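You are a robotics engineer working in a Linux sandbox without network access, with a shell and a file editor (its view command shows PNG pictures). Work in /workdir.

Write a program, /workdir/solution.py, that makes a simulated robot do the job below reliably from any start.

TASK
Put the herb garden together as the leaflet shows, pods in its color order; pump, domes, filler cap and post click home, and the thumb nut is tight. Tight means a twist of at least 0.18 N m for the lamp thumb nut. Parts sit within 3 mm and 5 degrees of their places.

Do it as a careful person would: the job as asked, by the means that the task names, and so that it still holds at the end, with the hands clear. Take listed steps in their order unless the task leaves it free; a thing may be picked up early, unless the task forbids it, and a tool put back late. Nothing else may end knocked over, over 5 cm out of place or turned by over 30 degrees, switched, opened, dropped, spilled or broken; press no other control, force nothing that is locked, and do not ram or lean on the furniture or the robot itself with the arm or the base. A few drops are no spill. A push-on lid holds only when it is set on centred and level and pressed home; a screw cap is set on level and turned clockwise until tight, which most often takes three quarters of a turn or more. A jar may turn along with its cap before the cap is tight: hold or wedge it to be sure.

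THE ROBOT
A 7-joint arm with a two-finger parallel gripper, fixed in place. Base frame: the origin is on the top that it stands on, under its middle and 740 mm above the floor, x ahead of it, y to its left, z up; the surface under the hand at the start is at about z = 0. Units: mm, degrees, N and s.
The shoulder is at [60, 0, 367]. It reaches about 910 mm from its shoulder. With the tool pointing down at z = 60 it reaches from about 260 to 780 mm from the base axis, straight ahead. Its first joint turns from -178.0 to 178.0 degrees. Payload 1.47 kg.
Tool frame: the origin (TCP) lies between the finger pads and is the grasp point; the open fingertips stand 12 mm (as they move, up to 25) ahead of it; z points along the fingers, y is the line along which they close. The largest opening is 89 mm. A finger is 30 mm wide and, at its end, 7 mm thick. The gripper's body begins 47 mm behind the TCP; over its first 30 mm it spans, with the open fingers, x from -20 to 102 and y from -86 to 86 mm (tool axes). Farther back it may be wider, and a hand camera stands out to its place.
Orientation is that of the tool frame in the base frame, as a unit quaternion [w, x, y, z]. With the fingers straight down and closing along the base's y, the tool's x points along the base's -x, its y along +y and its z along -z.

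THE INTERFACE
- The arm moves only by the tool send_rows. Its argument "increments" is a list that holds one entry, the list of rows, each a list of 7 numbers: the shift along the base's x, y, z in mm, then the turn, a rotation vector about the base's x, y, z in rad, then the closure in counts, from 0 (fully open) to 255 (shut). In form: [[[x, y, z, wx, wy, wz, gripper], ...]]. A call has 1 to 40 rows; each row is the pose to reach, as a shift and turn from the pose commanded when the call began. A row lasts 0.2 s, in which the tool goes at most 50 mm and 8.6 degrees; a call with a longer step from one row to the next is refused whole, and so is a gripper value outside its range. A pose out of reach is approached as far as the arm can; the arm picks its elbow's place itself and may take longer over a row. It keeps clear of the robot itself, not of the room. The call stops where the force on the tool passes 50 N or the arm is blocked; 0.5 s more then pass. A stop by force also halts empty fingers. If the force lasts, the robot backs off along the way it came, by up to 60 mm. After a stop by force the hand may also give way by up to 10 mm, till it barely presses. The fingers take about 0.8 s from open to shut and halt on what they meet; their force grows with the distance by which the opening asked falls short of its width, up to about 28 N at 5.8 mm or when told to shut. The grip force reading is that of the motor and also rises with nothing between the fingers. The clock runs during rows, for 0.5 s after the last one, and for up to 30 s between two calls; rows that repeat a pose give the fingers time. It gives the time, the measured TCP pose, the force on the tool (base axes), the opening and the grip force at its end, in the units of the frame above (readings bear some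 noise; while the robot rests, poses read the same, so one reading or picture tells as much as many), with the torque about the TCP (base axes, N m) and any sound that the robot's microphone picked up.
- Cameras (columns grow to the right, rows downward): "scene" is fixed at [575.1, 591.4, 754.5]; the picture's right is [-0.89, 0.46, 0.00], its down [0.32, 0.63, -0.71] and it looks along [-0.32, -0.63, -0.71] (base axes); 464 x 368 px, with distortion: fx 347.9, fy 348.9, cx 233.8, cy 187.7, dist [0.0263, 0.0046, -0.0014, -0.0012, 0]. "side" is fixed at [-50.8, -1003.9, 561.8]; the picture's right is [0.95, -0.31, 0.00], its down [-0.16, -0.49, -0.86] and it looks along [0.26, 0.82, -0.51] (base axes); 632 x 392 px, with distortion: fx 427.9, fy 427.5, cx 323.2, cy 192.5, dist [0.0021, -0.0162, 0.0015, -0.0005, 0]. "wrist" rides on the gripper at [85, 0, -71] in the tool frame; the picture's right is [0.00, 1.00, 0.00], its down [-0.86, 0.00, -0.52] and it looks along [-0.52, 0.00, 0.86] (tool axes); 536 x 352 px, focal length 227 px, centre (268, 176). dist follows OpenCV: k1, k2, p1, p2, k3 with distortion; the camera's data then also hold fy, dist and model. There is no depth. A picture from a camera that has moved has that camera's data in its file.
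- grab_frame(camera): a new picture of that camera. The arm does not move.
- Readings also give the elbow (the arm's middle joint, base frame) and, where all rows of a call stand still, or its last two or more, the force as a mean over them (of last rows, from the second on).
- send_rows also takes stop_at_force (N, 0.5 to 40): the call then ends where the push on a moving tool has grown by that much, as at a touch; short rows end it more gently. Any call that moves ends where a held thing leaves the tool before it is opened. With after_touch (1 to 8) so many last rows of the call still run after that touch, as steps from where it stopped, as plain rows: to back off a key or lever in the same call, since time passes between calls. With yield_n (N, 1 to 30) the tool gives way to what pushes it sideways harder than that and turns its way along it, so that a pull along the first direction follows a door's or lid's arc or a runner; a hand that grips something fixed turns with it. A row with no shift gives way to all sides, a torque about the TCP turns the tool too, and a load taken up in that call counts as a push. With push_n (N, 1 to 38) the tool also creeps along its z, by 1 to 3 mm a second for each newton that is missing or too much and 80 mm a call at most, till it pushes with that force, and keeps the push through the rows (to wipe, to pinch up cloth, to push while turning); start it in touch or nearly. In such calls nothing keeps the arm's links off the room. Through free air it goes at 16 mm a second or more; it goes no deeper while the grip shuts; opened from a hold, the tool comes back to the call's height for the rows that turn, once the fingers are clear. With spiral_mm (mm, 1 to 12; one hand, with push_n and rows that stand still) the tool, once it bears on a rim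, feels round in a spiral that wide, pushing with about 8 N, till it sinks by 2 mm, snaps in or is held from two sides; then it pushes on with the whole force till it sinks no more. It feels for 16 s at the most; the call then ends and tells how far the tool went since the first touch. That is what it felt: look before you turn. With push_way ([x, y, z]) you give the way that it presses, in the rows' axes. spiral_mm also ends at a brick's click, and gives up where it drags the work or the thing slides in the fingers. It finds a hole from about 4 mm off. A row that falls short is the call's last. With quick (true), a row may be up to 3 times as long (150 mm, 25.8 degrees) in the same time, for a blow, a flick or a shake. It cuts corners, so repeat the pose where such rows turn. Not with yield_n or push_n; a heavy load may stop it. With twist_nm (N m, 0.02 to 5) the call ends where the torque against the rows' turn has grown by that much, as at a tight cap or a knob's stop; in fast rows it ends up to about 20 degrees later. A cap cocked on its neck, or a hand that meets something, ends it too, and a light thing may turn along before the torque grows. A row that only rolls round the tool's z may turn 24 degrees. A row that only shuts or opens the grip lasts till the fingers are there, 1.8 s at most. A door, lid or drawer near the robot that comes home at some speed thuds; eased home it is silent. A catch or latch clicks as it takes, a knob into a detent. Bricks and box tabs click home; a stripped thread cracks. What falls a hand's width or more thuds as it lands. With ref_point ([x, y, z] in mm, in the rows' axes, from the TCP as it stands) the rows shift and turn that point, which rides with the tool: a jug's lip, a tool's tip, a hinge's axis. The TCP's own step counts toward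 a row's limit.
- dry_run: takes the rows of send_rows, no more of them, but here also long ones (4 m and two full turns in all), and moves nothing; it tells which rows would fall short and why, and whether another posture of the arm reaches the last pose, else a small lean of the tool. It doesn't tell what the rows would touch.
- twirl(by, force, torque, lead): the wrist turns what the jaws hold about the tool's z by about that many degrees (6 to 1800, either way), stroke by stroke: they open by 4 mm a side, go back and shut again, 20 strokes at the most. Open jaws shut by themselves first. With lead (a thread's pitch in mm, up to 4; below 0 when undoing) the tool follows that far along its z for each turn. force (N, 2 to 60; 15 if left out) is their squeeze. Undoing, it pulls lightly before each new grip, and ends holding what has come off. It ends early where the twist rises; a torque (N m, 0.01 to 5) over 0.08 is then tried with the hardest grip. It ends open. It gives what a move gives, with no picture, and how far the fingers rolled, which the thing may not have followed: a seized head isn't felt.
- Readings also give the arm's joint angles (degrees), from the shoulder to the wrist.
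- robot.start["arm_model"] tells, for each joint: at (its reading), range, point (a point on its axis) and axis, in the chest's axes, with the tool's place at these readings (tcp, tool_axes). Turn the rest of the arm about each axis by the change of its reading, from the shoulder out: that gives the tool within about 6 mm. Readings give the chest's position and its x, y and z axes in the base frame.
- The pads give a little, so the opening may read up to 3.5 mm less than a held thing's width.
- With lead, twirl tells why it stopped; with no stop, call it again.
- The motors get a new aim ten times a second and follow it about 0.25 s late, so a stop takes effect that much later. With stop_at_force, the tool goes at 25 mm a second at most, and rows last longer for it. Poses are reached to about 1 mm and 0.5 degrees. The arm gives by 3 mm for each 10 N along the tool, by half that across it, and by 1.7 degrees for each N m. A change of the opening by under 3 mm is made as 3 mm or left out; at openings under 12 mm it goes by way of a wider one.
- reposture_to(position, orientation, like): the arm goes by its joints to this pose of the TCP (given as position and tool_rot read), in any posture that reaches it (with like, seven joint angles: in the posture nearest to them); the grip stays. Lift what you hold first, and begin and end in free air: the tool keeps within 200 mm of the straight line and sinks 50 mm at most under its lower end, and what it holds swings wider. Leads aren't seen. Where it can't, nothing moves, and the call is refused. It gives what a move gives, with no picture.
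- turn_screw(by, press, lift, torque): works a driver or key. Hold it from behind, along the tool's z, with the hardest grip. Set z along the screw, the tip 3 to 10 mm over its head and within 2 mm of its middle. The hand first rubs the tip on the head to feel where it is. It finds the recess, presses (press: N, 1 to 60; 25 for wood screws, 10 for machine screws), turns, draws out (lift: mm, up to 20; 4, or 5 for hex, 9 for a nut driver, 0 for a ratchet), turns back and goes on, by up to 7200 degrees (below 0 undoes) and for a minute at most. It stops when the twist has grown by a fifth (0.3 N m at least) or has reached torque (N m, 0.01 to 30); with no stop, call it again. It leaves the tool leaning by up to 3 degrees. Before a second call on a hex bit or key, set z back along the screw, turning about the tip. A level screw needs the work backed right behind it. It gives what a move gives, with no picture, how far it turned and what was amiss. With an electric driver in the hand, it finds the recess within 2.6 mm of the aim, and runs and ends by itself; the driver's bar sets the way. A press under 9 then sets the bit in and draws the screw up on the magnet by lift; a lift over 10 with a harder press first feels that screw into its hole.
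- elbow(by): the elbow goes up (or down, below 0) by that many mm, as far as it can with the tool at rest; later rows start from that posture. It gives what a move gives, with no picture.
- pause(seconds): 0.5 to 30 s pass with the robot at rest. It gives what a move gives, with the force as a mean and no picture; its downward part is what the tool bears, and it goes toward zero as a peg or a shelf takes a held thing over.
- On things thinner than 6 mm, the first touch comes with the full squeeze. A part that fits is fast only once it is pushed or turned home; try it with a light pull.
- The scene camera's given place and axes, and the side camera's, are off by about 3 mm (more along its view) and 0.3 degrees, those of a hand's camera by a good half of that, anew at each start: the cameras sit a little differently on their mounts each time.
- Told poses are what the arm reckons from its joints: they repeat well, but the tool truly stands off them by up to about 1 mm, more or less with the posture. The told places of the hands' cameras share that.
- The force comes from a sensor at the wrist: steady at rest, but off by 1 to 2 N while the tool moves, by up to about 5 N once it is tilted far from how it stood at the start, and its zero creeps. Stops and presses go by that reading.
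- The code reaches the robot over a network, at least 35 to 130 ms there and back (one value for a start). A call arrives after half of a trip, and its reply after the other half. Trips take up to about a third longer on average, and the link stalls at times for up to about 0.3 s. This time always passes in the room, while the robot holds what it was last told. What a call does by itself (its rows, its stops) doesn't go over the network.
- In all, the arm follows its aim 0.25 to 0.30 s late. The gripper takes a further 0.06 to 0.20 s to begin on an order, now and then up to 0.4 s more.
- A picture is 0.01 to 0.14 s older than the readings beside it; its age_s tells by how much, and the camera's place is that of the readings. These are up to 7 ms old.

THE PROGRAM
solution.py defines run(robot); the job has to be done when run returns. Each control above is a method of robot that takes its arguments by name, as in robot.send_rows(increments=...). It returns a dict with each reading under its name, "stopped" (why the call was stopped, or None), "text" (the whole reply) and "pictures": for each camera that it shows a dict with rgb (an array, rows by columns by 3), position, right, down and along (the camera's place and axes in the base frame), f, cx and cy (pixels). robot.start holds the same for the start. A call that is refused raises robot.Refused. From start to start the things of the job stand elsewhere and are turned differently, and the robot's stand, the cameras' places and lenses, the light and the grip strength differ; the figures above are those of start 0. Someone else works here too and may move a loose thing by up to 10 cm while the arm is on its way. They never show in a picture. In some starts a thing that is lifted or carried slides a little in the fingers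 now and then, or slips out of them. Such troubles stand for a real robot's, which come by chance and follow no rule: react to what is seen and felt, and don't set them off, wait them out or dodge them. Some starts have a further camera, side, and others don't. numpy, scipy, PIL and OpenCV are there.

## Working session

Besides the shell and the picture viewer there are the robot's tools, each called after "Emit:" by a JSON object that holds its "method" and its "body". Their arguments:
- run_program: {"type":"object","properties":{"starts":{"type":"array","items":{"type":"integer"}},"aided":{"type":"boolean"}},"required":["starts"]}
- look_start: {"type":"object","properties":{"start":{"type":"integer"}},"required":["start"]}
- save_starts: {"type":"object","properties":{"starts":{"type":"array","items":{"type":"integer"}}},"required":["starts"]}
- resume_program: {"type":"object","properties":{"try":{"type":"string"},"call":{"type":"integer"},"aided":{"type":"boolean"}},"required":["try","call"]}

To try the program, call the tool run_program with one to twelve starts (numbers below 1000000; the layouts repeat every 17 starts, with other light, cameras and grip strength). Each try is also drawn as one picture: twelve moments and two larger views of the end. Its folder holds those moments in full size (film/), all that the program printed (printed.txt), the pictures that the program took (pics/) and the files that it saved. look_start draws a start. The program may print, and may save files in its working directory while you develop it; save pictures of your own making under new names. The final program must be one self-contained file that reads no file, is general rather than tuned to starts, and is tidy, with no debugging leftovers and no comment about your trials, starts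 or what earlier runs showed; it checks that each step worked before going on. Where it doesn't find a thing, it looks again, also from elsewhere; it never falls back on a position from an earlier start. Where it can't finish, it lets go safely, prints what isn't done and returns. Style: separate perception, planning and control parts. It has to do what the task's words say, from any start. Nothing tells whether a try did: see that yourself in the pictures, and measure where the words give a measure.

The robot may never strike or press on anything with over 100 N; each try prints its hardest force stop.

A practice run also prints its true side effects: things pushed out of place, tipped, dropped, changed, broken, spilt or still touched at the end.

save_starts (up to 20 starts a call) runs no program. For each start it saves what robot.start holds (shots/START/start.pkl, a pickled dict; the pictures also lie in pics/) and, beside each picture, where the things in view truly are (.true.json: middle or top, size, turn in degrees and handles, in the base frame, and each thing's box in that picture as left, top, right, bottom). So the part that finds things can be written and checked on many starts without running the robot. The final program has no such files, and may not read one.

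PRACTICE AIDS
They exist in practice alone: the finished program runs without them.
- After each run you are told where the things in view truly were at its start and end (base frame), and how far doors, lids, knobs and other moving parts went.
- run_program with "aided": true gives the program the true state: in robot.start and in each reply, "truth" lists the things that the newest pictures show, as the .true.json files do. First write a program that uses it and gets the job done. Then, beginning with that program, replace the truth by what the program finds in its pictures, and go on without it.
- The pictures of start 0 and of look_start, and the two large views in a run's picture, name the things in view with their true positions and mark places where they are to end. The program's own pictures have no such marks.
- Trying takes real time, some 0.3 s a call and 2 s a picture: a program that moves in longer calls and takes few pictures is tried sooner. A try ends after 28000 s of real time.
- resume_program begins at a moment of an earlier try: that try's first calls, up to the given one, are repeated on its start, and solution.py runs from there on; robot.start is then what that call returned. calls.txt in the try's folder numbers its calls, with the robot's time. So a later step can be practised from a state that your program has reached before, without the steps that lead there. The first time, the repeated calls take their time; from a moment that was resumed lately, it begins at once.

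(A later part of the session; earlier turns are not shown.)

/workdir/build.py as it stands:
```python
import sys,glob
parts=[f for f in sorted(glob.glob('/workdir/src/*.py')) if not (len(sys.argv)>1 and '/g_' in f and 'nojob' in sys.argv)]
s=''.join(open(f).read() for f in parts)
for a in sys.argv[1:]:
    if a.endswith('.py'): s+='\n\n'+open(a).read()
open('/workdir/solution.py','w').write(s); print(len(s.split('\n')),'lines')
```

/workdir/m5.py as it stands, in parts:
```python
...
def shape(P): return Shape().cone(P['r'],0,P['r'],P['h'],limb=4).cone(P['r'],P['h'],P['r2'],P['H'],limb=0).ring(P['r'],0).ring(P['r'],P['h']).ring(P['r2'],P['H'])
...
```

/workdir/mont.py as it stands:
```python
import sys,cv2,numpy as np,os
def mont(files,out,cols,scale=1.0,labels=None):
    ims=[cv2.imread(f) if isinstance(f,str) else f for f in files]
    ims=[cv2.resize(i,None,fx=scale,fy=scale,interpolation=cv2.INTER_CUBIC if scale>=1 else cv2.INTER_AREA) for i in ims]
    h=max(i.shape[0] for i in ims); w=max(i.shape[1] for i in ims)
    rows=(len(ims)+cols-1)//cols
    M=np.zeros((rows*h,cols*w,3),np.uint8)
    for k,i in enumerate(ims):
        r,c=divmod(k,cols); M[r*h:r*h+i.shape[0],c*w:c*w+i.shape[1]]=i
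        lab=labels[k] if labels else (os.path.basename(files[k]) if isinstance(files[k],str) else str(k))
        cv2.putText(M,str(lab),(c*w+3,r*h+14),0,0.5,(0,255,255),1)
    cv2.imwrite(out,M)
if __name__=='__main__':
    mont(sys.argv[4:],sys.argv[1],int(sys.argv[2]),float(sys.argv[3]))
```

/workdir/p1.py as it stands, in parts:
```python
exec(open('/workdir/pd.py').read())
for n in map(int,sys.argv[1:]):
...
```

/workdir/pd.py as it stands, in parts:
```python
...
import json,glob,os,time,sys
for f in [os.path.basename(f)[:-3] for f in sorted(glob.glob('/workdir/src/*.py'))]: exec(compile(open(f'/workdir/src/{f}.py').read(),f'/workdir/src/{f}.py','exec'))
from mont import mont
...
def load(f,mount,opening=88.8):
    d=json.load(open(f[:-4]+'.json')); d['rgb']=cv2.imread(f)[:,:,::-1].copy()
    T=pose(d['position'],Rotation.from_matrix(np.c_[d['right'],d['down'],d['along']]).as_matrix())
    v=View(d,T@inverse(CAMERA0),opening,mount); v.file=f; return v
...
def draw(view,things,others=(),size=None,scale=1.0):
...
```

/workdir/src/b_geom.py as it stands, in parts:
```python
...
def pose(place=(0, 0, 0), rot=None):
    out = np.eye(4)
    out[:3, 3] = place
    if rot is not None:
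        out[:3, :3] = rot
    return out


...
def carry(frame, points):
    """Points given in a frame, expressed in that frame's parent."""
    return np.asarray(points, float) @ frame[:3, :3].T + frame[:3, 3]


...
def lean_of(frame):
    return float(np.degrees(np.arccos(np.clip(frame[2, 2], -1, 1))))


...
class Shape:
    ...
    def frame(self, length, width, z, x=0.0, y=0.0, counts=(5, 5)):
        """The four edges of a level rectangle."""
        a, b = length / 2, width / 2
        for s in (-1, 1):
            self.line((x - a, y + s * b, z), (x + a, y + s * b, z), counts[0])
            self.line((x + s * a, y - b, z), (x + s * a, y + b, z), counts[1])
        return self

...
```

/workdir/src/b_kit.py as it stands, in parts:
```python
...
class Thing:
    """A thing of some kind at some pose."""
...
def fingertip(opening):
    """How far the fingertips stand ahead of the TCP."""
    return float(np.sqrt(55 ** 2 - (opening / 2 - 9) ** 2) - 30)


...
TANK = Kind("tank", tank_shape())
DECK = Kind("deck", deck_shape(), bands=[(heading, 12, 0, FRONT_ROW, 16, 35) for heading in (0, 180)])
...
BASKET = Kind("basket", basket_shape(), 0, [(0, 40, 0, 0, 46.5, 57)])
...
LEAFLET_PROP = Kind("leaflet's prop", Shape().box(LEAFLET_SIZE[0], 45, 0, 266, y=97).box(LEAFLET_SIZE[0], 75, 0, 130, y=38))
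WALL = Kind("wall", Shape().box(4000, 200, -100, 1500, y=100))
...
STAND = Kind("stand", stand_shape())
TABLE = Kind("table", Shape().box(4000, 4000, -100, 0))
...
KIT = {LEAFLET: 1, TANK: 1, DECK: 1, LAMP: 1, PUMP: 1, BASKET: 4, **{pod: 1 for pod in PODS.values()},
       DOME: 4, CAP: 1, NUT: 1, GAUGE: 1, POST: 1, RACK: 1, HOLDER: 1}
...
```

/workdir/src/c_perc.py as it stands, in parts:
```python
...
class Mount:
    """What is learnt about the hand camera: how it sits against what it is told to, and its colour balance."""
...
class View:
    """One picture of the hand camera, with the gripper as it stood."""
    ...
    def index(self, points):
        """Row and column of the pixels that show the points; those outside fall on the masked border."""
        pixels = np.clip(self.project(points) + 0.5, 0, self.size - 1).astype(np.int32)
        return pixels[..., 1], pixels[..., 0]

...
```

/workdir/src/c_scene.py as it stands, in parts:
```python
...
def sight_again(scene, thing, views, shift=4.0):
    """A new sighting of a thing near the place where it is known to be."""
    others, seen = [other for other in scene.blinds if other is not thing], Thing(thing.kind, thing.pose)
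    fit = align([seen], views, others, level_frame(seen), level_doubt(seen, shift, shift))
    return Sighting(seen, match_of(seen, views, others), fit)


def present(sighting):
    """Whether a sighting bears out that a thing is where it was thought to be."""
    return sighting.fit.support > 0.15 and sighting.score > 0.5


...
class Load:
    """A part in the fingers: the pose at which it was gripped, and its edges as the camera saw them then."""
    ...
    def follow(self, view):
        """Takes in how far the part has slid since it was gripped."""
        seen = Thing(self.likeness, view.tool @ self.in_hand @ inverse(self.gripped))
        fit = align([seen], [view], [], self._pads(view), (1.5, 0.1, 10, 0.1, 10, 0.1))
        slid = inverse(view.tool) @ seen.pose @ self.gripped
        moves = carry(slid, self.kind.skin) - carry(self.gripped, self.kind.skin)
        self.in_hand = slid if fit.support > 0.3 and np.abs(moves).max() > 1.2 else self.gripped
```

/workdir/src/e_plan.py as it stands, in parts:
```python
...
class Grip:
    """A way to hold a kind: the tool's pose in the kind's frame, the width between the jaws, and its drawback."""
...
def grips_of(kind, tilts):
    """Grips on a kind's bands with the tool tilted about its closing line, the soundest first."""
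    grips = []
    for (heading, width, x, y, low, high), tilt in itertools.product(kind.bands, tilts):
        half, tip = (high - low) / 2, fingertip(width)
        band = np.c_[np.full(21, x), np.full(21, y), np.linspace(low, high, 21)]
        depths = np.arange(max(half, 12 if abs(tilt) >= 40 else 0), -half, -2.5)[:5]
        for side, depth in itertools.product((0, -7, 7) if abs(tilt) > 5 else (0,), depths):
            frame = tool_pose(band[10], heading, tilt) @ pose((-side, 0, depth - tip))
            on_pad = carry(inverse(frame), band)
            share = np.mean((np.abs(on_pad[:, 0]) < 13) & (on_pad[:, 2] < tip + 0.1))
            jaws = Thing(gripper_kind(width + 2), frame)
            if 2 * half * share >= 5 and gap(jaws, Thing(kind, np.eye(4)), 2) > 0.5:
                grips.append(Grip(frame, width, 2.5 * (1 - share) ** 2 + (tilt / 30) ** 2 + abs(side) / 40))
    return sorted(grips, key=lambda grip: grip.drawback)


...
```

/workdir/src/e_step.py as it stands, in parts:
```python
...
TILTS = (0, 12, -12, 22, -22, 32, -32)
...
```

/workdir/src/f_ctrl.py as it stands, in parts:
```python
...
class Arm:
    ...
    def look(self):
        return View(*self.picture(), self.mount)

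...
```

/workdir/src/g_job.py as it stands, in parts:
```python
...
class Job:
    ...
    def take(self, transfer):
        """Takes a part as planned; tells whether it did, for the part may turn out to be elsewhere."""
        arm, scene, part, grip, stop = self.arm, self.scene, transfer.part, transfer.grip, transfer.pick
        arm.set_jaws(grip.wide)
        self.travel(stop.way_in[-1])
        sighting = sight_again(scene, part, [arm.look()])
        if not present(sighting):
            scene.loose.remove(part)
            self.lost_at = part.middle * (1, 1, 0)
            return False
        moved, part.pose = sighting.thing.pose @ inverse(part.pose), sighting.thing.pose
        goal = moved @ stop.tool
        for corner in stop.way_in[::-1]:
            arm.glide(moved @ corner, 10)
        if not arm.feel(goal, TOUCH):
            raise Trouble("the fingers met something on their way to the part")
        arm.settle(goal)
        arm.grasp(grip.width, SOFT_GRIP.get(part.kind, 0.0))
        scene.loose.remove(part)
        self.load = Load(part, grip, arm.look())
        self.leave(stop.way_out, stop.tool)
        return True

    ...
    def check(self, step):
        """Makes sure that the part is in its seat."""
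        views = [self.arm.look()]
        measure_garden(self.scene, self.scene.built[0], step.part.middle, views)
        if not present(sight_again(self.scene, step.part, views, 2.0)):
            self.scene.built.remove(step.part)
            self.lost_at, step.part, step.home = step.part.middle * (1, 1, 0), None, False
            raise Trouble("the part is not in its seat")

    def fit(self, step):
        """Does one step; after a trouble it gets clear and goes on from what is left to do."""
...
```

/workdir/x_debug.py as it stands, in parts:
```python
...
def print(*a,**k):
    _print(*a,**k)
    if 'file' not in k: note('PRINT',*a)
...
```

Emit:
{"method": "run_program", "body": {"starts": [26,32]}}

```text
start 26: the program ran to its end; ended at 414 s after 238 calls; force stops 1, the hardest at 60 N; side effects: hg pot0 is still touched; picture: runs/020_start26/film.png
truly, at the start (base frame, mm): herb garden tank middle [48.0, -289.0, 44.0], turned 4.0 degrees; planting deck middle [302.0, -2.0, 18.0], turned -5.0 degrees; grow basket middle [5.0, -504.0, 29.0], turned -121.0 degrees; basil seed pod middle [170.0, -444.0, 32.0], turned -77.0 degrees; grow basket middle [126.0, -785.0, 29.0], turned 33.0 degrees; chive seed pod middle [396.0, -613.0, 32.0], turned 77.0 degrees; grow basket middle [318.0, -284.0, 29.0], turned -124.0 degrees; dill seed pod middle [276.0, -379.0, 32.0], turned 143.0 degrees; grow basket middle [148.0, -510.0, 29.0], turned -84.0 degrees; thyme seed pod middle [459.0, -621.0, 32.0], turned -5.0 degrees; water gauge middle [428.0, -517.0, 57.0], turned -96.0 degrees; grow lamp middle [442.0, -269.0, 12.0], turned -92.0 degrees; water pump middle [18.0, -620.0, 20.0], turned -67.0 degrees; grow dome middle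 [471.0, 167.0, 19.0], turned 56.0 degrees; grow dome middle [311.0, -179.0, 19.0], turned -29.0 degrees; grow dome middle [385.0, 121.0, 19.0], turned 93.0 degrees
truly, at the end (base frame, mm): herb garden tank middle [48.0, -288.0, 44.0], turned 4.0 degrees; planting deck middle [49.0, -305.0, 97.0], turned 4.0 degrees; grow basket middle [-60.0, -292.0, 103.0], turned -131.0 degrees; basil seed pod middle [170.0, -444.0, 32.0], turned -77.0 degrees; grow basket middle [126.0, -785.0, 29.0], turned 33.0 degrees; chive seed pod middle [396.0, -613.0, 32.0], turned 77.0 degrees; grow basket middle [-60.0, -292.0, 79.0], turned 79.0 degrees; dill seed pod middle [276.0, -379.0, 32.0], turned 143.0 degrees; grow basket middle [148.0, -510.0, 29.0], turned -84.0 degrees; thyme seed pod middle [459.0, -621.0, 32.0], turned -5.0 degrees; water gauge middle [428.0, -517.0, 57.0], turned -96.0 degrees; grow lamp middle [442.0, -269.0, 12.0], turned -92.0 degrees; water pump middle [49.0, -309.0, 31.0], turned 4.0 degrees; grow dome middle [471.0, 167.0, 19.0], turned 56.0 degrees; grow dome middle [311.0, -179.0, 19.0], turned -29.0 degrees; grow dome middle [385.0, 121.0, 19.0], turned 93.0 degrees
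basket 1: the part is not in its seat
basket 1: the part stands 29.2 mm above its seat
basket 1: the part stands 29.5 mm above its seat
basket 1: the part stands 23.5 mm above its seat
basket 1: the part stands 24.3 mm above its seat
basket 1: the part stands 24.5 mm above its seat
Not done: basket 1, basket 2, basket 3, basket 4, green pod, purple pod, yellow pod, red pod, dome 1, dome 2, dome 3, dome 4, gauge, filler cap, post, lamp, thumb nut

start 32: the program ran to its end; ended at 347 s after 207 calls; force stops 0; side effects: hg pot2 is still touched; picture: runs/020_start32/film.png
truly, at the start (base frame, mm): herb garden tank middle [275.0, -200.0, 44.0], turned -89.0 degrees; planting deck middle [291.0, 66.0, 18.0], turned -3.0 degrees; grow basket middle [-16.0, -477.0, 29.0], turned -136.0 degrees; basil seed pod middle [369.0, -744.0, 32.0], turned 90.0 degrees; grow basket middle [535.0, -590.0, 29.0], turned -140.0 degrees; chive seed pod middle [278.0, -723.0, 32.0], turned 170.0 degrees; grow basket middle [-30.0, -285.0, 29.0], turned -12.0 degrees; dill seed pod middle [449.0, -602.0, 32.0], turned -163.0 degrees; grow basket middle [109.0, -550.0, 29.0], turned -139.0 degrees; thyme seed pod middle [237.0, -458.0, 32.0], turned -127.0 degrees; water gauge middle [408.0, -518.0, 57.0], turned -82.0 degrees; grow lamp middle [444.0, -196.0, 12.0], turned -88.0 degrees; water pump middle [183.0, -526.0, 20.0], turned 82.0 degrees; grow dome middle [337.0, 289.0, 19.0], turned -38.0 degrees; grow dome middle [357.0, 203.0, 19.0], turned -155.0 degrees; grow dome middle [425.0, 317.0, 19.0], turned 81.0 degrees
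truly, at the end (base frame, mm): herb garden tank middle [274.0, -200.0, 44.0], turned -89.0 degrees; planting deck middle [257.0, -201.0, 97.0], turned -89.0 degrees; grow basket middle [276.0, -94.0, 79.0], turned -44.0 degrees; basil seed pod middle [369.0, -744.0, 32.0], turned 90.0 degrees; grow basket middle [535.0, -590.0, 29.0], turned -140.0 degrees; chive seed pod middle [278.0, -723.0, 32.0], turned 170.0 degrees; grow basket middle [278.0, -94.0, 121.0], turned 81.0 degrees; dill seed pod middle [449.0, -602.0, 32.0], turned -163.0 degrees; grow basket middle [109.0, -550.0, 29.0], turned -139.0 degrees; thyme seed pod middle [237.0, -458.0, 32.0], turned -127.0 degrees; water gauge middle [408.0, -518.0, 57.0], turned -82.0 degrees; grow lamp middle [444.0, -196.0, 12.0], turned -88.0 degrees; water pump middle [253.0, -200.0, 31.0], turned -89.0 degrees; grow dome middle [337.0, 289.0, 19.0], turned -38.0 degrees; grow dome middle [357.0, 203.0, 19.0], turned -155.0 degrees; grow dome middle [425.0, 317.0, 19.0], turned 81.0 degrees
basket 1: the part is not in its seat
basket 1: the part stands 29.2 mm above its seat
basket 1: the part stands 29.4 mm above its seat
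basket 1: the part stands 29.4 mm above its seat
basket 1: the part stands 24.4 mm above its seat
basket 1: the part stands 41.2 mm above its seat
Not done: basket 1, basket 2, basket 3, basket 4, green pod, purple pod, yellow pod, red pod, dome 1, dome 2, dome 3, dome 4, gauge, filler cap, post, lamp, thumb nut
```

```bash
cd /workdir && cut -c1-170 runs/020_start26/log.txt | sed -n 2,75p; cut -c1-170 runs/020_start32/log.txt | sed -n 3,38p
```

```text
[  34   69] plan pump ('1.1 tilt 0 at', [18.0, -618.0], '')
[  68   89]   sight pic 15 pump m0.81 s0.76 n55 d [ 0.4 -0.6] 0.1
[  73   92]   feel True off [-0.4  0.2  0.4] z39.7 F[-0. -0. -0.] w68.0 
[  76   95]   grasp z40.3 F[ 0. -0.  1.] w51.9 
[  85  105]   slide [0. 0. 0.] [0. 0. 0.] s0.57 n35
[  85  105]   garden pic 17 True s0.49 n164 tank [ 2.  -1.1] 0.4 base [ 2.  -1.1]
[  92  112]   feel True off [ 0.3 -0.4  0.3] z63.6 F[ 0. -0. -1.] w51.9 
[  96  116]   feel False off [-0.6  0.5  4.4] z52.7 F[-1.  0.  1.] w51.9 stopped in row 2: the force on the tool 
[  98  119]   push 20 {} moved [ 0.  -0.3 -0.3] z52.4 F[-1.  6. 19.] w51.9 
[ 102  123]   garden pic 18 True s0.50 n169 tank [-0.6 -0. ] -0.1 base [-0.6 -0. ]
[ 102  123]   sight pic 18 pump m0.70 s0.67 n52 d [ 0.1 -0.3] 0.4
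[ 102  123]  press pump
[ 107  126]   swing off [ 50.   0. -49.  -0.   1.  -0.  -1.]
[ 111  129]   feel False off [-0.1  0.3  4.5] z67.5 F[0. 0. 1.] w14.0 stopped in row 2: the force on the tool 
[ 112  131]    reply snap stopped in row 5: the force on the tool passed its limit at 60 N (the readings are from after the stop); the commanded pose is now the measured 
[ 112  131]   push 24 {} moved [-0.5  0.7 -1.4] z66.1 F[-1.  6. 21.] w14.0 stopped in row 5: the force on the tool 
[ 115  133]   garden pic 19 True s0.51 n145 tank [-0.2  0.1] 0.1 base [-0.2  0.1]
[ 115  133]   sight pic 19 pump m0.72 s0.60 n49 d [-0.   0.8] -0.1
[ 115  134] plan deck ('0.9 tilt 12 at', [302.0, -1.0], '')
[ 123  140]   sight pic 20 deck m1.22 s0.70 n156 d [ 0.1 -0.3] 0.0
[ 128  143]   feel True off [-0.2  0.5 -0.1] z42.9 F[0. 0. 0.] w28.0 
[ 131  146]   grasp z42.9 F[-0.  0.  0.] w12.0 
[ 141  157]   slide [0. 0. 0.] [0. 0. 0.] s0.84 n79
[ 141  157]   garden pic 22 True s0.81 n45 tank [-0.1  1.5] -0.3 base [-0.1  1.5]
[ 145  160]   feel True off [-0.   0.1  0.6] z137.0 F[-0. -0. -2.] w12.0 
[ 149  167]   feel False off [-0.3 -1.1  2.7] z122.1 F[-0. -1. -2.] w12.0 stopped in row 2: the force on the tool 
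[ 152  169]   garden pic 23 True s0.65 n194 tank [-0.2 -0.6] 0.0 base [-0.2 -0.6]
[ 152  169]   sight pic 23 deck m1.01 s0.63 n157 d [0.1 0.1] -0.0
[ 152  170] plan basket 1 ('0.3 tilt 12 at', [318.0, -282.0], '')
[ 158  175]   sight pic 24 basket m0.79 s0.68 n134 d [ 0.2 -0.6] 0.0
[ 163  178]   feel True off [ 0.2 -0.3 -0. ] z72.4 F[-0.  0.  0.] w56.4 
[ 167  181]   grasp z72.6 F[-0. -0.  0.] w39.6 
[ 175  191]   slide [0. 0. 0.] [0. 0. 0.] s0.28 n98
[ 175  192]   garden pic 26 True s0.67 n141 tank [-0.2  0.6] 0.0 base [-0.2  0.6]
[ 177  194]   feel True off [-0.2 -0.4  0.1] z170.2 F[-0.  0.  0.] w39.6 
[ 184  205]   feel False off [-0.3 -0.6  2.3] z122.4 F[-0. -1.  1.] w39.6 stopped in row 2: the force on the tool 
[ 187  208]   garden pic 27 True s0.70 n270 tank [-0.  -0.1] -0.0 base [-0.  -0.1]
[ 187  208]   sight pic 27 basket m-0.30 s0.65 n97 d [-0.3 -0. ] 0.0
[ 187  208] PRINT basket 1: the part is not in its seat
[ 187  208]  look_for basket [ -60.8 -288.7    0. ]
[ 272  282]  looked; lack ['basket']
[ 272  282] plan basket 1 ('0.3 tilt 0 at', [4.0, -502.0], '')
[ 278  286]   sight pic 54 basket m0.87 s0.64 n130 d [ 0.3 -0.3] 0.0
[ 283  290]   feel True off [ 0.2  0.3 -0.4] z70.0 F[ 0.  0. -0.] w56.0 
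[ 286  292]   grasp z69.9 F[-0.  0.  0.] w40.0 
[ 292  300]   slide [0. 0. 0.] [0. 0. 0.] s0.74 n85
[ 292  300]   garden pic 56 True s0.62 n138 tank [0.  0.4] -0.1 base [0.  0.7]
[ 294  303]   feel True off [-0.3  0.4 -0.2] z167.2 F[-0.  0. -0.] w40.0 
[ 299  313]   feel False off [ 0.8 -0.6 33. ] z150.4 F[-0.  0.  1.] w40.0 stopped in row 2: the force on the tool 
[ 317  362]   push 10 {'spiral_mm': 5} moved [-2.1 -1.8 -0.8] z149.6 F[1. 0. 8.] w40.0 
[ 317  362] PRINT basket 1: the part stands 29.2 mm above its seat
[ 321  372]   slide [0.9 0.6 0.7] [ 0.5 -1.2  0. ] s0.71 n85
[ 321  372]   garden pic 57 True s0.63 n137 tank [-0.9  0.8] -0.5 base [-0.9  0.8]
[ 323  375]   feel True off [-0.1 -0.5 -0.5] z166.2 F[-0.  0. -0.] w40.0 
[ 328  387]   feel False off [ 0.2 -0.5 32.9] z149.6 F[ 0. -0.  1.] w40.0 stopped in row 2: the force on the tool 
[ 345  435]   push 10 {'spiral_mm': 5} moved [ 0.6 -2.8 -0.4] z149.2 F[-0.  1.  8.] w40.0 
[ 345  435] PRINT basket 1: the part stands 29.5 mm above its seat
[ 351  444]   slide [0.  0.3 0.7] [-1.2 -0.8 -0. ] s0.77 n86
[ 351  444]   garden pic 58 True s0.56 n208 tank [-0.7 -1. ] 0.3 base [-1.6 -1.2]
[ 353  446]   feel True off [0.5 0.7 0.2] z166.9 F[-0.  0.  0.] w40.0 
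[ 359  458]   feel False off [-0.2 -0.6 42.1] z158.8 F[0. 1. 0.] w40.0 stopped in row 3: the force on the tool 
[ 363  472]    reply None stopped in row 8: it sank and bears again, or is held from two sides; the commanded pose is now the measured one w 40.0
[ 363  472]   push 10 {'spiral_mm': 5} moved [  1.3   1.1 -15.6] z143.2 F[1. 1. 6.] w40.0 stopped in row 8: it sank and bears agai
[ 363  472] PRINT basket 1: the part stands 23.5 mm above its seat
[ 368  480]   slide [-0.5  1.5  1. ] [0.3 0.1 0. ] s0.75 n85
[ 368  480]   garden pic 59 True s0.57 n207 tank [0.8 0.7] -0.0 base [0.5 0.8]
[ 370  483]   feel True off [-0.3 -0.2 -0.3] z166.2 F[-0.  0.  0.] w40.0 
[ 376  493]   feel False off [ 0.4 -0.1 28.7] z145.2 F[-0.  0. -0.] w39.6 stopped in row 3: the force on the tool 
[ 383  514]    reply None stopped in row 8: it sank and bears again, or is held from two sides; the commanded pose is now the measured one w 39.6
[ 383  514]   push 10 {'spiral_mm': 5} moved [ 4.5 -0.2 -1.4] z143.8 F[1. 0. 8.] w39.6 stopped in row 8: it sank and bears agai
[ 383  514] PRINT basket 1: the part stands 24.3 mm above its seat
[ 389  527]    reply thud None w 38.4
[ 389  527]   swing off [ 6.  0. -6.  0. -3. -0.  2.]
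[ 389  528]   slide [-0.8 -1.5  1.3] [ 0.1 -0.1  0. ] s0.66 n80
[  36   76] plan pump ('1.1 tilt 0 at', [182.0, -527.0], '')
[  70   96]   sight pic 15 pump m0.84 s0.76 n52 d [0.1 0.5] -0.3
[  75   99]   feel True off [ 0.1 -0.1 -0.4] z38.9 F[ 0. -0. -0.] w67.9 
[  78  101]   grasp z39.2 F[-0. -0. -0.] w51.9 
[  84  109]   slide [0. 0. 0.] [0. 0. 0.] s0.68 n41
[  84  109]   garden pic 17 True s0.61 n154 tank [ 1.1 -0.4] 0.0 base [ 1.1 -0.4]
[  90  115]   feel True off [0.1 0.4 0.3] z62.5 F[ 0.  0. -1.] w51.9 
[  94  118]    reply snap stopped in row 5: the force on the tool changed by as much as was asked; the commanded pose now lies on the row's line, as far along as the tool
[  94  120]   feel False off [-0.   0.8  2.6] z49.8 F[-0.  1.  0.] w51.9 stopped in row 2: the force on the tool 
[  98  122]   garden pic 18 True s0.63 n172 tank [-0.3  0.2] 0.1 base [-0.3  0.2]
[  98  122]   sight pic 18 pump m0.45 s0.70 n52 d [-0.4  0.1] -0.1
[  98  123] plan deck ('1.0 tilt 12 at', [290.0, 65.0], '')
[ 105  129]   sight pic 19 deck m1.05 s0.65 n132 d [0.3 0.3] 0.1
[ 110  132]   feel True off [-0.8 -0.4  0.3] z43.3 F[ 0.  0. -0.] w28.1 
[ 113  134]   grasp z43.4 F[ 0.  0. -0.] w11.9 
[ 118  141]   swing off [ 8.  0. -8. -0. -1.  0.  1.]
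[ 118  141]   slide [0. 0. 0.] [0. 0. 0.] s0.81 n102
[ 118  142]   garden pic 21 True s0.68 n32 tank [-0.7  2.1] -0.1 base [-0.7  2.1]
[ 123  146]   feel True off [-1.  -0.2  0.4] z137.3 F[ 0.  0. -2.] w11.9 
[ 128  152]   feel False off [ 0.1 -0.4  2.5] z122.4 F[ 1.  0. -2.] w11.9 stopped in row 2: the force on the tool 
[ 130  155]   garden pic 22 True s0.78 n172 tank [-0.3 -2. ] 0.3 base [-0.3 -2. ]
[ 130  155]   sight pic 22 deck m1.07 s0.79 n135 d [-0.  -0.1] -0.0
[ 130  156] plan basket 1 ('0.5 tilt 12 at', [-17.0, -479.0], '')
[ 135  160]   sight pic 23 basket m0.84 s0.68 n137 d [0.8 0.7] 0.0
[ 141  163]   feel True off [0.7 0.2 0.4] z72.8 F[ 1.  0. -1.] w56.3 
[ 144  166]   grasp z72.4 F[ 1.  0. -0.] w38.9 
[ 153  179]   slide [-0.7  0.2 -1.3] [-0.3 -1.1  0. ] s0.61 n43
[ 153  179]   garden pic 25 True s0.57 n158 tank [1.  0.3] -0.6 base [0.9 0.6]
[ 156  181]   feel True off [ 0.4 -0.1  0. ] z171.1 F[ 0.  0. -0.] w38.9 
[ 164  200]   feel False off [0.6 1.6 8.2] z129.3 F[ 1.  6. -1.] w38.9 stopped in row 2: the force on the tool 
[ 172  217]    reply None stopped in row 8: it sank and bears again, or is held from two sides; the commanded pose is now the measured one w 38.3
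[ 172  217]   push 10 {'spiral_mm': 5} moved [-1.9  5.  -7.1] z122.2 F[-1.  2.  6.] w38.3 stopped in row 8: it sank and bears agai
[ 176  221]   garden pic 26 True s0.59 n254 tank [-0.   1.1] 0.0 base [-0.   1.1]
[ 176  221]   sight pic 26 basket m-0.30 s0.62 n97 d [-0.1  0.2] 0.0
[ 176  221] PRINT basket 1: the part is not in its seat
[ 176  221]  look_for basket [278.3 -91.3   0. ]
```

```bash
cd /workdir && cat >> pd.py <<'EOF'
ALLK={k.name:k for k in [*KIT,TABLE,STAND,WALL,LEAFLET_PROP]}
class Tr:
    """trace of a run: Tr('020_start26').view(k), .things(k)"""
    def __init__(s,run):
        s.d=glob.glob(f'/workdir/runs/{run}')[0]; s.tr={t[1]:t for t in pickle.load(open(s.d+'/trace.pkl','rb'))}
        s.files=sorted(glob.glob(s.d+'/pics/*_wrist.png'))[1:]
    def view(s,k):
        t=s.tr[k]; m=Mount(); last=s.tr[max(s.tr)]; m.error,m.balance=last[6].copy(),last[7]
        f=s.files[k-1]; d=json.load(open(f[:-4]+'.json')); d['rgb']=cv2.imread(f)[:,:,::-1].copy()
        return View(d,t[2],t[3],m)
    def things(s,k): return [Thing(ALLK[n],p) for n,p in s.tr[min(k,max(s.tr))][4]]
    def held(s,k): t=s.tr[k]; return [Thing(ALLK[t[5][0]],t[2]@t[5][1])] if t[5] else []
    def show(s,k,after=1,scale=1.0):
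        v=s.view(k); th=[t for t in s.things(k+after) if t.kind in KIT]+s.held(k)
        im=draw(v,[t for t in th if np.linalg.norm(t.middle-v.eye)<450],th,scale=scale); cv2.putText(im,str(k),(5,20),0,0.7,(0,255,255)); return im
def sheet(ims,cols,f='v/s.png'):
    h=max(i.shape[0] for i in ims); w=max(i.shape[1] for i in ims); out=np.zeros((h*((len(ims)+cols-1)//cols),w*cols,3),np.uint8)
    for n,i in enumerate(ims): out[n//cols*h:n//cols*h+i.shape[0],n%cols*w:n%cols*w+i.shape[1]]=i
    cv2.imwrite('/workdir/'+f,out)
EOF
cat > show.py <<'EOF'
exec(open('/workdir/pd.py').read())
# show.py RUN scale cols k k k   (k<0: raw picture)
T=Tr(sys.argv[1]); sc=float(sys.argv[2]); ks=list(map(int,sys.argv[4:]))
def raw(k):
    im=cv2.resize(cv2.imread(T.files[k-1]),None,fx=sc,fy=sc,interpolation=cv2.INTER_CUBIC); cv2.putText(im,str(k),(5,20),0,0.7,(0,255,255)); return im
sheet([T.show(k,scale=sc) if k>0 else raw(-k) for k in ks],int(sys.argv[3]))
EOF
python3 show.py 020_start32 1.5 2 17 18 21 22 25 26
```

```text
(no output)
```

View /workdir/v/s.png

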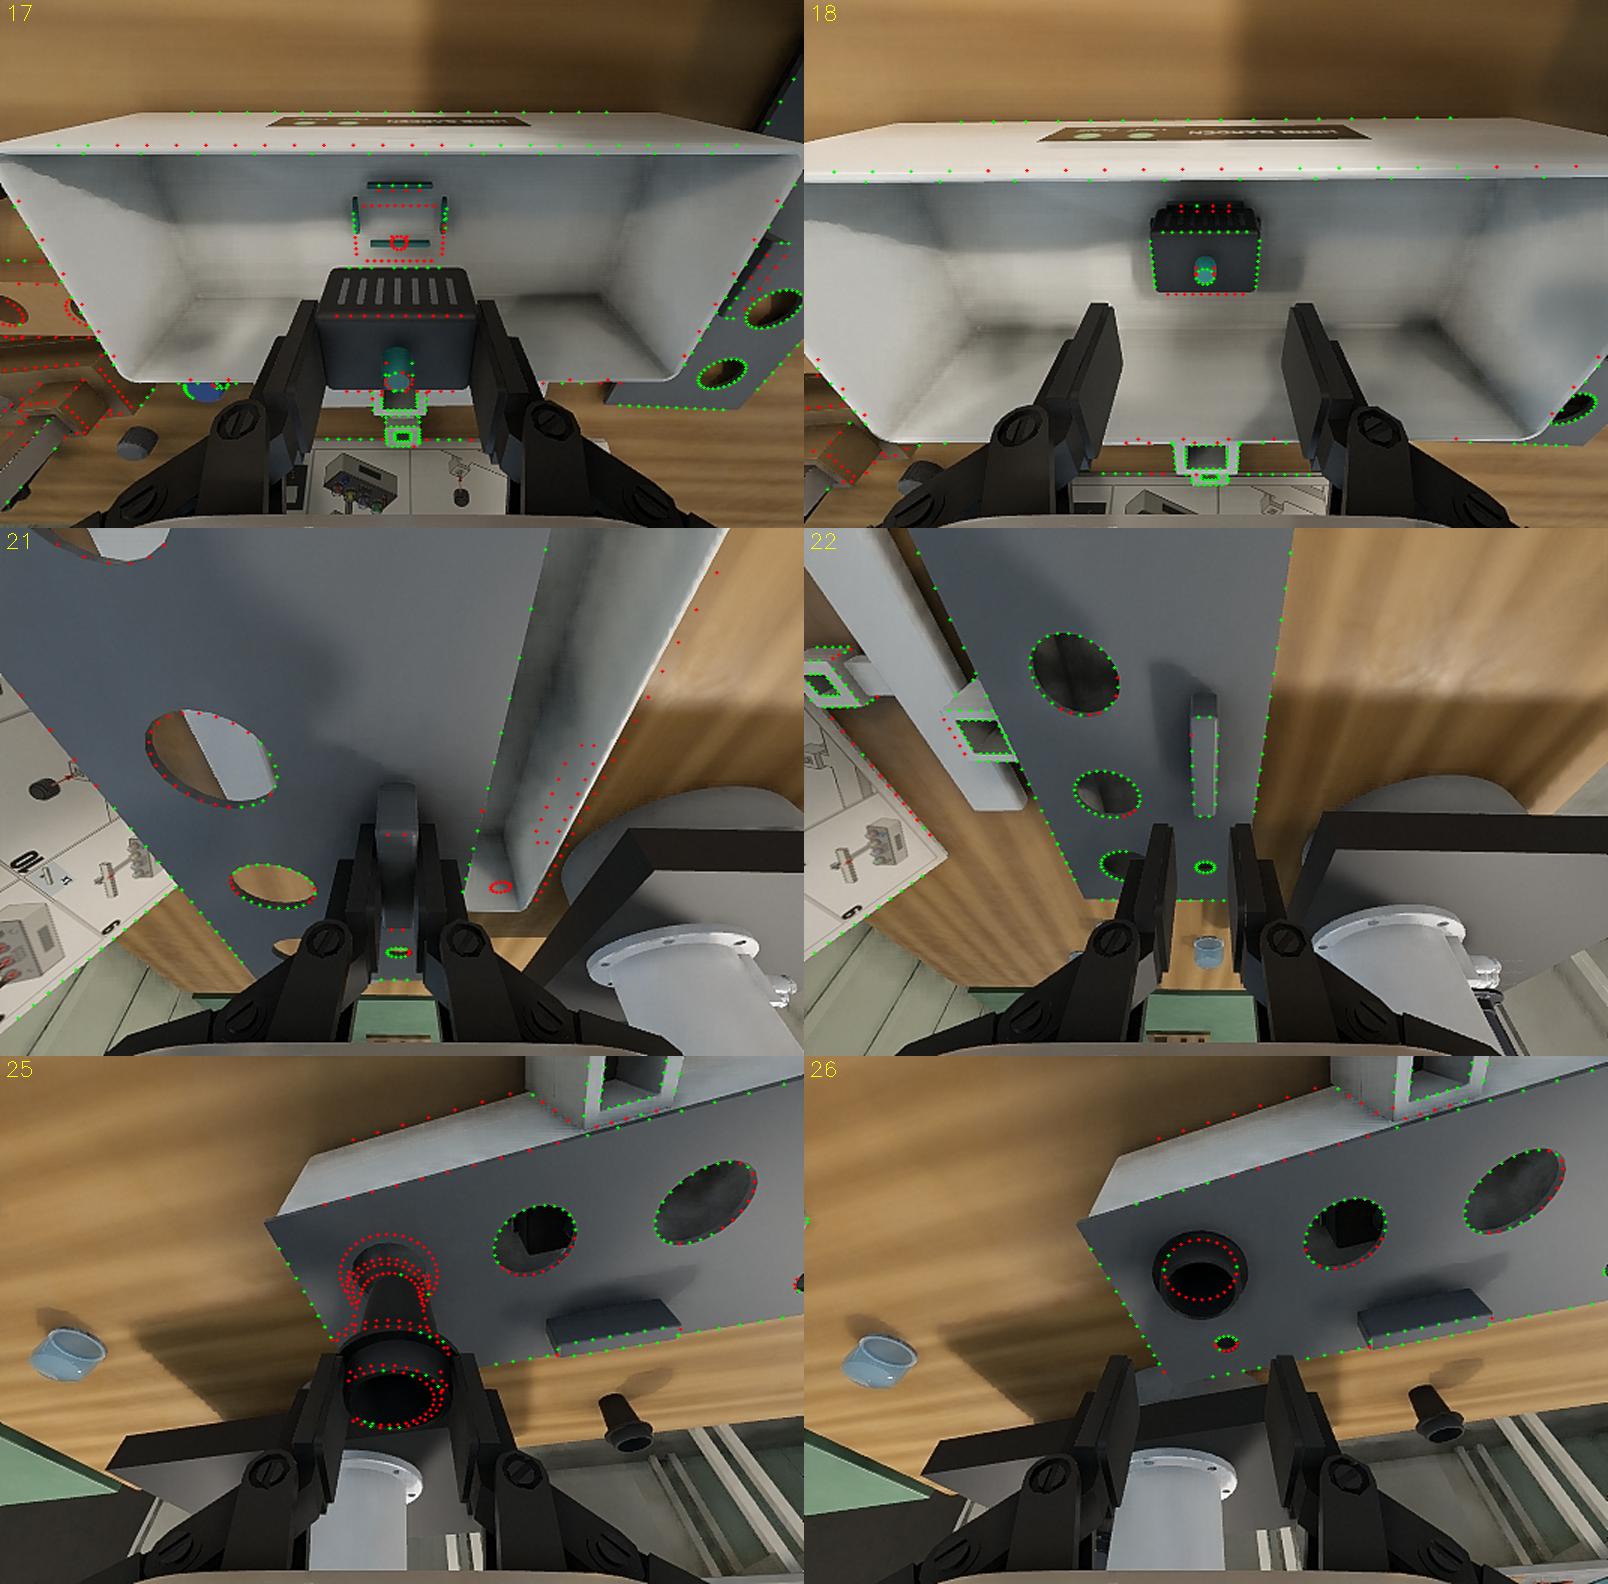

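```bash
cd /workdir && cat > z1.py <<'EOF'
exec(open('/workdir/pd.py').read())
ims=[]
for run,ks in (('020_start32',(24,25)),('020_start26',(25,26,55,56))):
    T=Tr(run)
    for k in ks:
        im=cv2.imread(T.files[k-1])[110:270,188:348]; im=(255*(im/255.)**0.55).astype(np.uint8); ims.append(cv2.resize(im,None,fx=3.2,fy=3.2,interpolation=cv2.INTER_CUBIC))
sheet(ims,3)
for g in grips_of(BASKET,TILTS)[:14]: print(round(g.drawback,2),round(180-lean_of(g.frame)),g.frame[:3,3].round(1),carry(g.frame,[(-15,0,fingertip(40)),(15,0,fingertip(40))]).round(1).tolist())
EOF
python3 z1.py
```

```text
0.0 0 [-0.   0.  70.4] [[15.0, 0.0, 46.5], [-15.0, 0.0, 46.5]]
0.14 0 [-0.   0.  72.9] [[15.0, 0.0, 49.0], [-15.0, 0.0, 49.0]]
0.3 12 [-4.4  0.  72.4] [[15.2, 0.0, 52.2], [-14.1, 0.0, 45.9]]
0.3 12 [ 4.4  0.  72.4] [[14.1, 0.0, 45.9], [-15.2, 0.0, 52.2]]
0.48 12 [-11.2   0.   71. ] [[8.4, 0.0, 50.7], [-20.9, 0.0, 44.5]]
0.48 12 [ 2.5  0.  73.9] [[22.1, 0.0, 53.6], [-7.3, 0.0, 47.4]]
0.48 12 [-2.5  0.  73.9] [[7.3, 0.0, 47.4], [-22.1, 0.0, 53.6]]
0.48 12 [11.2  0.  71. ] [[20.9, 0.0, 44.5], [-8.4, 0.0, 50.7]]
0.57 0 [-0.   0.  75.4] [[15.0, 0.0, 51.5], [-15.0, 0.0, 51.5]]
0.73 12 [-4.9  0.  74.9] [[14.7, 0.0, 54.6], [-14.6, 0.0, 48.4]]
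0.73 12 [ 4.9  0.  74.9] [[14.6, 0.0, 48.4], [-14.7, 0.0, 54.6]]
0.85 22 [-1.4  0.  74. ] [[21.4, 0.0, 57.4], [-6.4, 0.0, 46.2]]
0.85 22 [ 1.4  0.  74. ] [[6.4, 0.0, 46.2], [-21.4, 0.0, 57.4]]
0.9 12 [-11.8   0.   73.4] [[7.9, 0.0, 53.2], [-21.5, 0.0, 46.9]]
```

View /workdir/v/s.png

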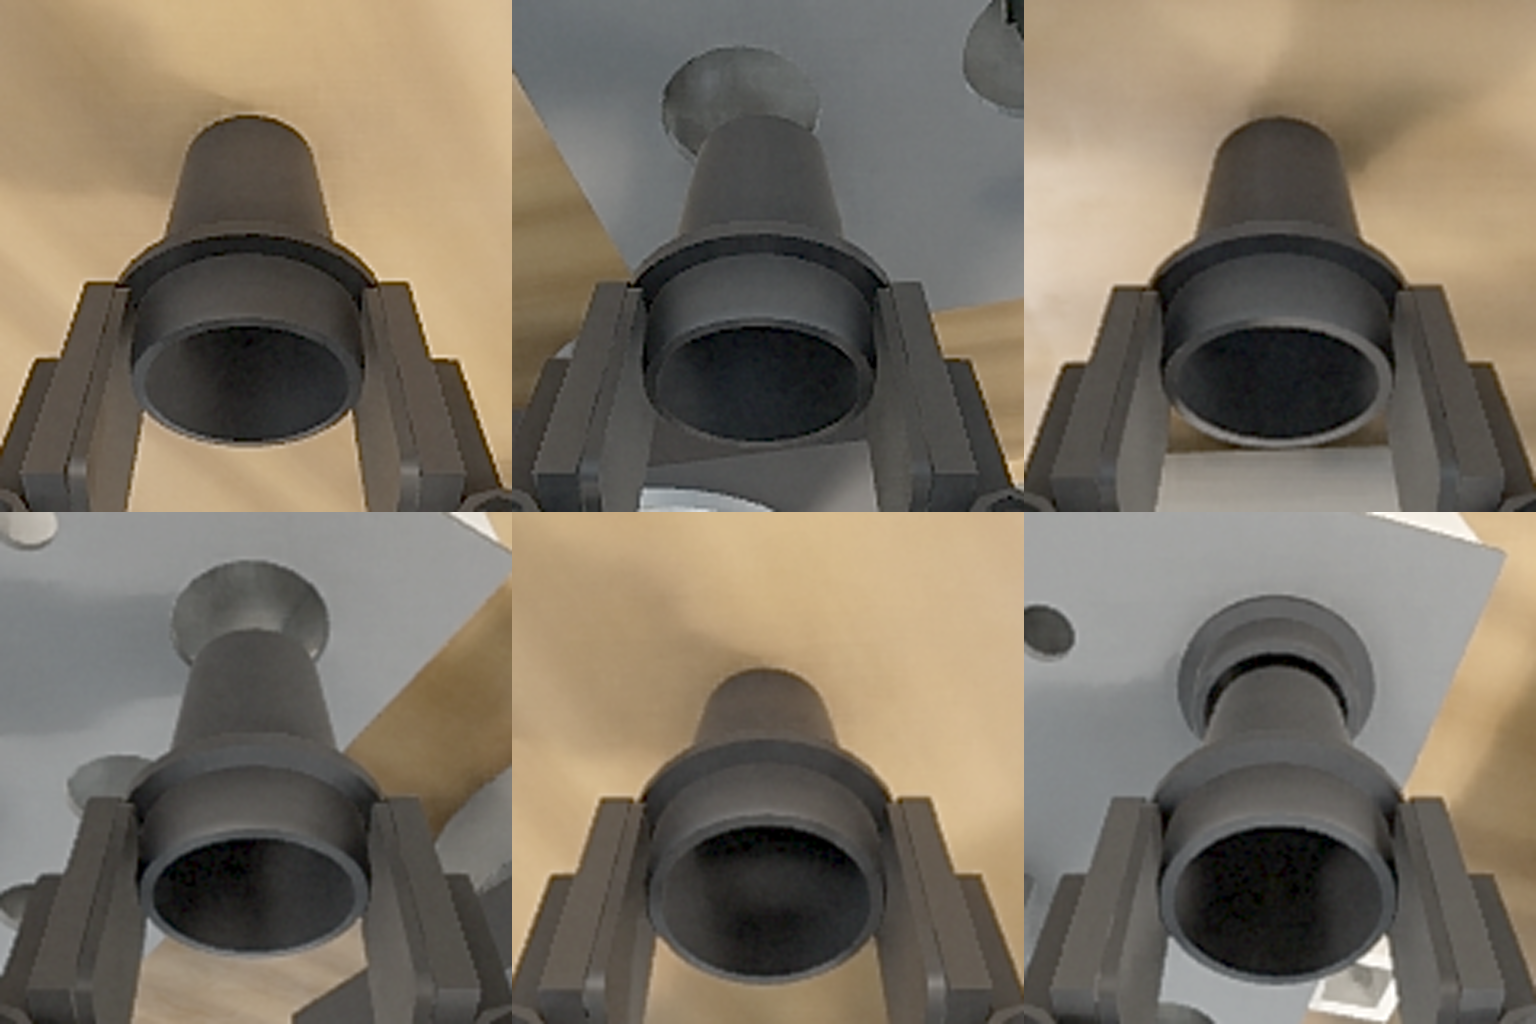

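```bash
cd /workdir && sed -n '98,112p' runs/020_start32/calls.txt | cut -c1-260; cat > z2.py <<'EOF'
exec(open('/workdir/pd.py').read())
T=Tr('020_start32')
for k in (23,24,25,26): t=T.tr[k]; print(k,t[2][:3,3],t[2][:3,2],t[2][:3,1],t[3], t[5] and t[5][1][:3,3])
print([t.pose[:3,3] for t in T.things(26) if t.kind in (BASKET,DECK,TANK)])
EOF
python3 z2.py
```

```text
98 164.2 s send_rows
99 172.1 s send_rows
100 172.8 s send_rows
101 174.0 s send_rows
102 175.6 s send_rows
103 175.7 s grab_frame
104 177.0 s send_rows
105 181.0 s reposture_to
106 181.1 s grab_frame
107 187.6 s reposture_to
108 187.7 s grab_frame
109 194.5 s reposture_to
110 194.6 s grab_frame
111 201.1 s reposture_to
112 201.1 s grab_frame
23 [ -18.5 -482.3  137.3] [ 0.1   0.18 -0.98] [-0.87  0.5  -0.  ] 56.3 None
24 [ -18.1 -482.1   72.4] [ 0.1   0.18 -0.98] [-0.87  0.5  -0.  ] 38.9 None
25 [281.  -98.  182.5] [-0.2   0.05 -0.98] [-0.24 -0.97  0.  ] 38.9 [10.37 -3.8  71.81]
26 [282.2 -91.3 184.5] [-0.21  0.03 -0.98] [-0.26 -0.97  0.02] 48.1 None
[array([ 108.55, -550.78,    0.  ]), array([ 534.87, -590.89,    0.  ]), array([ -30.81, -286.07,   -0.  ]), array([ 257.79, -200.93,   -0.  ]), array([ 257.8, -200.7,   79.5]), array([278.35, -92.41,  50.5 ])]
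```

```bash
cd /workdir && python3 - <<'EOF'
def sub(p,*pairs):
    s=open(p).read()
    for a,b in pairs:
        assert a in s,a
        s=s.replace(a,b)
    open(p,'w').write(s)
open('ed.py','w').write('''def sub(p,*pairs):
    p='/workdir/'+p; s=open(p).read()
    for a,b in pairs:
        assert s.count(a)==1,(s.count(a),a)
        s=s.replace(a,b)
    open(p,'w').write(s)
def cut(p,a,b,new):
    p='/workdir/'+p; s=open(p).read(); i=s.index(a); j=s.index(b,i) if b else len(s); open(p,'w').write(s[:i]+new+s[j:])
''')
sub('src/g_job.py',("Load(part, grip, arm.look())","Load(Thing(part.kind, part.pose @ stop.spin), grip, arm.look())"),
 ("if not present(sight_again(self.scene, step.part, views, 2.0)):","if sight_again(self.scene, step.part, views, 2.0).fit.support < 0.2:"))
sub('src/c_scene.py',("(1.5, 0.1, 10, 0.1, 10, 0.1)","(1.5, 0.1, 10, 3, 10, 0.1)"))
sub('src/e_plan.py',("grips.append(Grip(frame, width, 2.5 * (1 - share) ** 2 + (tilt / 30) ** 2 + abs(side) / 40))",
 "drawback = 2.5 * (1 - share) ** 2 + 0.4 * (tilt != 0) + (tilt / 30) ** 2 + abs(side) / 40\n                grips.append(Grip(frame, width, drawback))"))
EOF
python3 build.py x_debug.py
```

```text
2209 lines
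```

Emit:
{"method": "run_program", "body": {"starts": [26,32]}}

```text
start 26: the program ran to its end; ended at 433 s after 289 calls; force stops 0; side effects: none; picture: runs/021_start26/film.png
truly, at the start (base frame, mm): herb garden tank middle [48.0, -289.0, 44.0], turned 4.0 degrees; planting deck middle [302.0, -2.0, 18.0], turned -5.0 degrees; grow basket middle [5.0, -504.0, 29.0], turned -121.0 degrees; basil seed pod middle [170.0, -444.0, 32.0], turned -77.0 degrees; grow basket middle [126.0, -785.0, 29.0], turned 33.0 degrees; chive seed pod middle [396.0, -613.0, 32.0], turned 77.0 degrees; grow basket middle [318.0, -284.0, 29.0], turned -124.0 degrees; dill seed pod middle [276.0, -379.0, 32.0], turned 143.0 degrees; grow basket middle [148.0, -510.0, 29.0], turned -84.0 degrees; thyme seed pod middle [459.0, -621.0, 32.0], turned -5.0 degrees; water gauge middle [428.0, -517.0, 57.0], turned -96.0 degrees; grow lamp middle [442.0, -269.0, 12.0], turned -92.0 degrees; water pump middle [18.0, -620.0, 20.0], turned -67.0 degrees; grow dome middle [471.0, 167.0, 19.0], turned 56.0 degrees; grow dome middle [311.0, -179.0, 19.0], turned -29.0 degrees; grow dome middle [385.0, 121.0, 19.0], turned 93.0 degrees
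truly, at the end (base frame, mm): herb garden tank middle [50.0, -291.0, 44.0], turned 4.0 degrees; planting deck middle [50.0, -293.0, 100.0], turned 5.0 degrees; grow basket middle [5.0, -504.0, 29.0], turned -121.0 degrees; basil seed pod middle [170.0, -444.0, 32.0], turned -77.0 degrees; grow basket middle [126.0, -785.0, 29.0], turned 33.0 degrees; chive seed pod middle [396.0, -613.0, 32.0], turned 77.0 degrees; grow basket middle [318.0, -284.0, 29.0], turned -124.0 degrees; dill seed pod middle [276.0, -379.0, 32.0], turned 143.0 degrees; grow basket middle [148.0, -510.0, 29.0], turned -84.0 degrees; thyme seed pod middle [459.0, -621.0, 32.0], turned -5.0 degrees; water gauge middle [428.0, -517.0, 57.0], turned -96.0 degrees; grow lamp middle [442.0, -269.0, 12.0], turned -92.0 degrees; water pump middle [51.0, -312.0, 31.0], turned 5.0 degrees; grow dome middle [471.0, 167.0, 19.0], turned 56.0 degrees; grow dome middle [311.0, -179.0, 19.0], turned -29.0 degrees; grow dome middle [385.0, 121.0, 19.0], turned 93.0 degrees
deck: the part is not in its seat
deck: no part for it can be found and reached
deck: no part for it can be found and reached
deck: no part for it can be found and reached
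deck: no part for it can be found and reached
deck: no part for it can be found and reached
Not done: deck, basket 1, basket 2, basket 3, basket 4, green pod, purple pod, yellow pod, red pod, dome 1, dome 2, dome 3, dome 4, gauge, filler cap, post, lamp, thumb nut

start 32: the program ran to its end; ended at 887 s after 535 calls; force stops 0; side effects: hg dome0 is still touched; picture: runs/021_start32/film.png
truly, at the start (base frame, mm): herb garden tank middle [275.0, -200.0, 44.0], turned -89.0 degrees; planting deck middle [291.0, 66.0, 18.0], turned -3.0 degrees; grow basket middle [-16.0, -477.0, 29.0], turned -136.0 degrees; basil seed pod middle [369.0, -744.0, 32.0], turned 90.0 degrees; grow basket middle [535.0, -590.0, 29.0], turned -140.0 degrees; chive seed pod middle [278.0, -723.0, 32.0], turned 170.0 degrees; grow basket middle [-30.0, -285.0, 29.0], turned -12.0 degrees; dill seed pod middle [449.0, -602.0, 32.0], turned -163.0 degrees; grow basket middle [109.0, -550.0, 29.0], turned -139.0 degrees; thyme seed pod middle [237.0, -458.0, 32.0], turned -127.0 degrees; water gauge middle [408.0, -518.0, 57.0], turned -82.0 degrees; grow lamp middle [444.0, -196.0, 12.0], turned -88.0 degrees; water pump middle [183.0, -526.0, 20.0], turned 82.0 degrees; grow dome middle [337.0, 289.0, 19.0], turned -38.0 degrees; grow dome middle [357.0, 203.0, 19.0], turned -155.0 degrees; grow dome middle [425.0, 317.0, 19.0], turned 81.0 degrees
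truly, at the end (base frame, mm): herb garden tank middle [274.0, -200.0, 44.0], turned -89.0 degrees; planting deck middle [259.0, -201.0, 97.0], turned -89.0 degrees; grow basket middle [281.0, -93.0, 79.0], turned -44.0 degrees; basil seed pod middle [279.0, -94.0, 86.0], turned -15.0 degrees; grow basket middle [282.0, -309.0, 79.0], turned -37.0 degrees; chive seed pod middle [281.0, -168.0, 86.0], turned 80.0 degrees; grow basket middle [282.0, -237.0, 79.0], turned 127.0 degrees; dill seed pod middle [283.0, -237.0, 86.0], turned 14.0 degrees; grow basket middle [281.0, -166.0, 79.0], turned 137.0 degrees; thyme seed pod middle [280.0, -310.0, 86.0], turned 22.0 degrees; water gauge middle [408.0, -518.0, 57.0], turned -82.0 degrees; grow lamp middle [445.0, -196.0, 12.0], turned -88.0 degrees; water pump middle [253.0, -201.0, 31.0], turned 91.0 degrees; grow dome middle [284.0, -303.0, 226.0], turned -13.0 degrees; grow dome middle [281.0, -166.0, 114.0], turned 127.0 degrees; grow dome middle [281.0, -93.0, 114.0], turned -56.0 degrees
pump: the part has left the fingers
dome 1: the part has left the fingers
dome 4: the part has left the fingers
dome 4: the part stands 16.3 mm above its seat
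dome 4: the part stands 12.8 mm above its seat
dome 4: the part stands 12.8 mm above its seat
dome 4: the part cannot be set down in this grip
dome 4: the part cannot be set down in this grip
Not done: dome 4, gauge, filler cap, post, lamp, thumb nut
```

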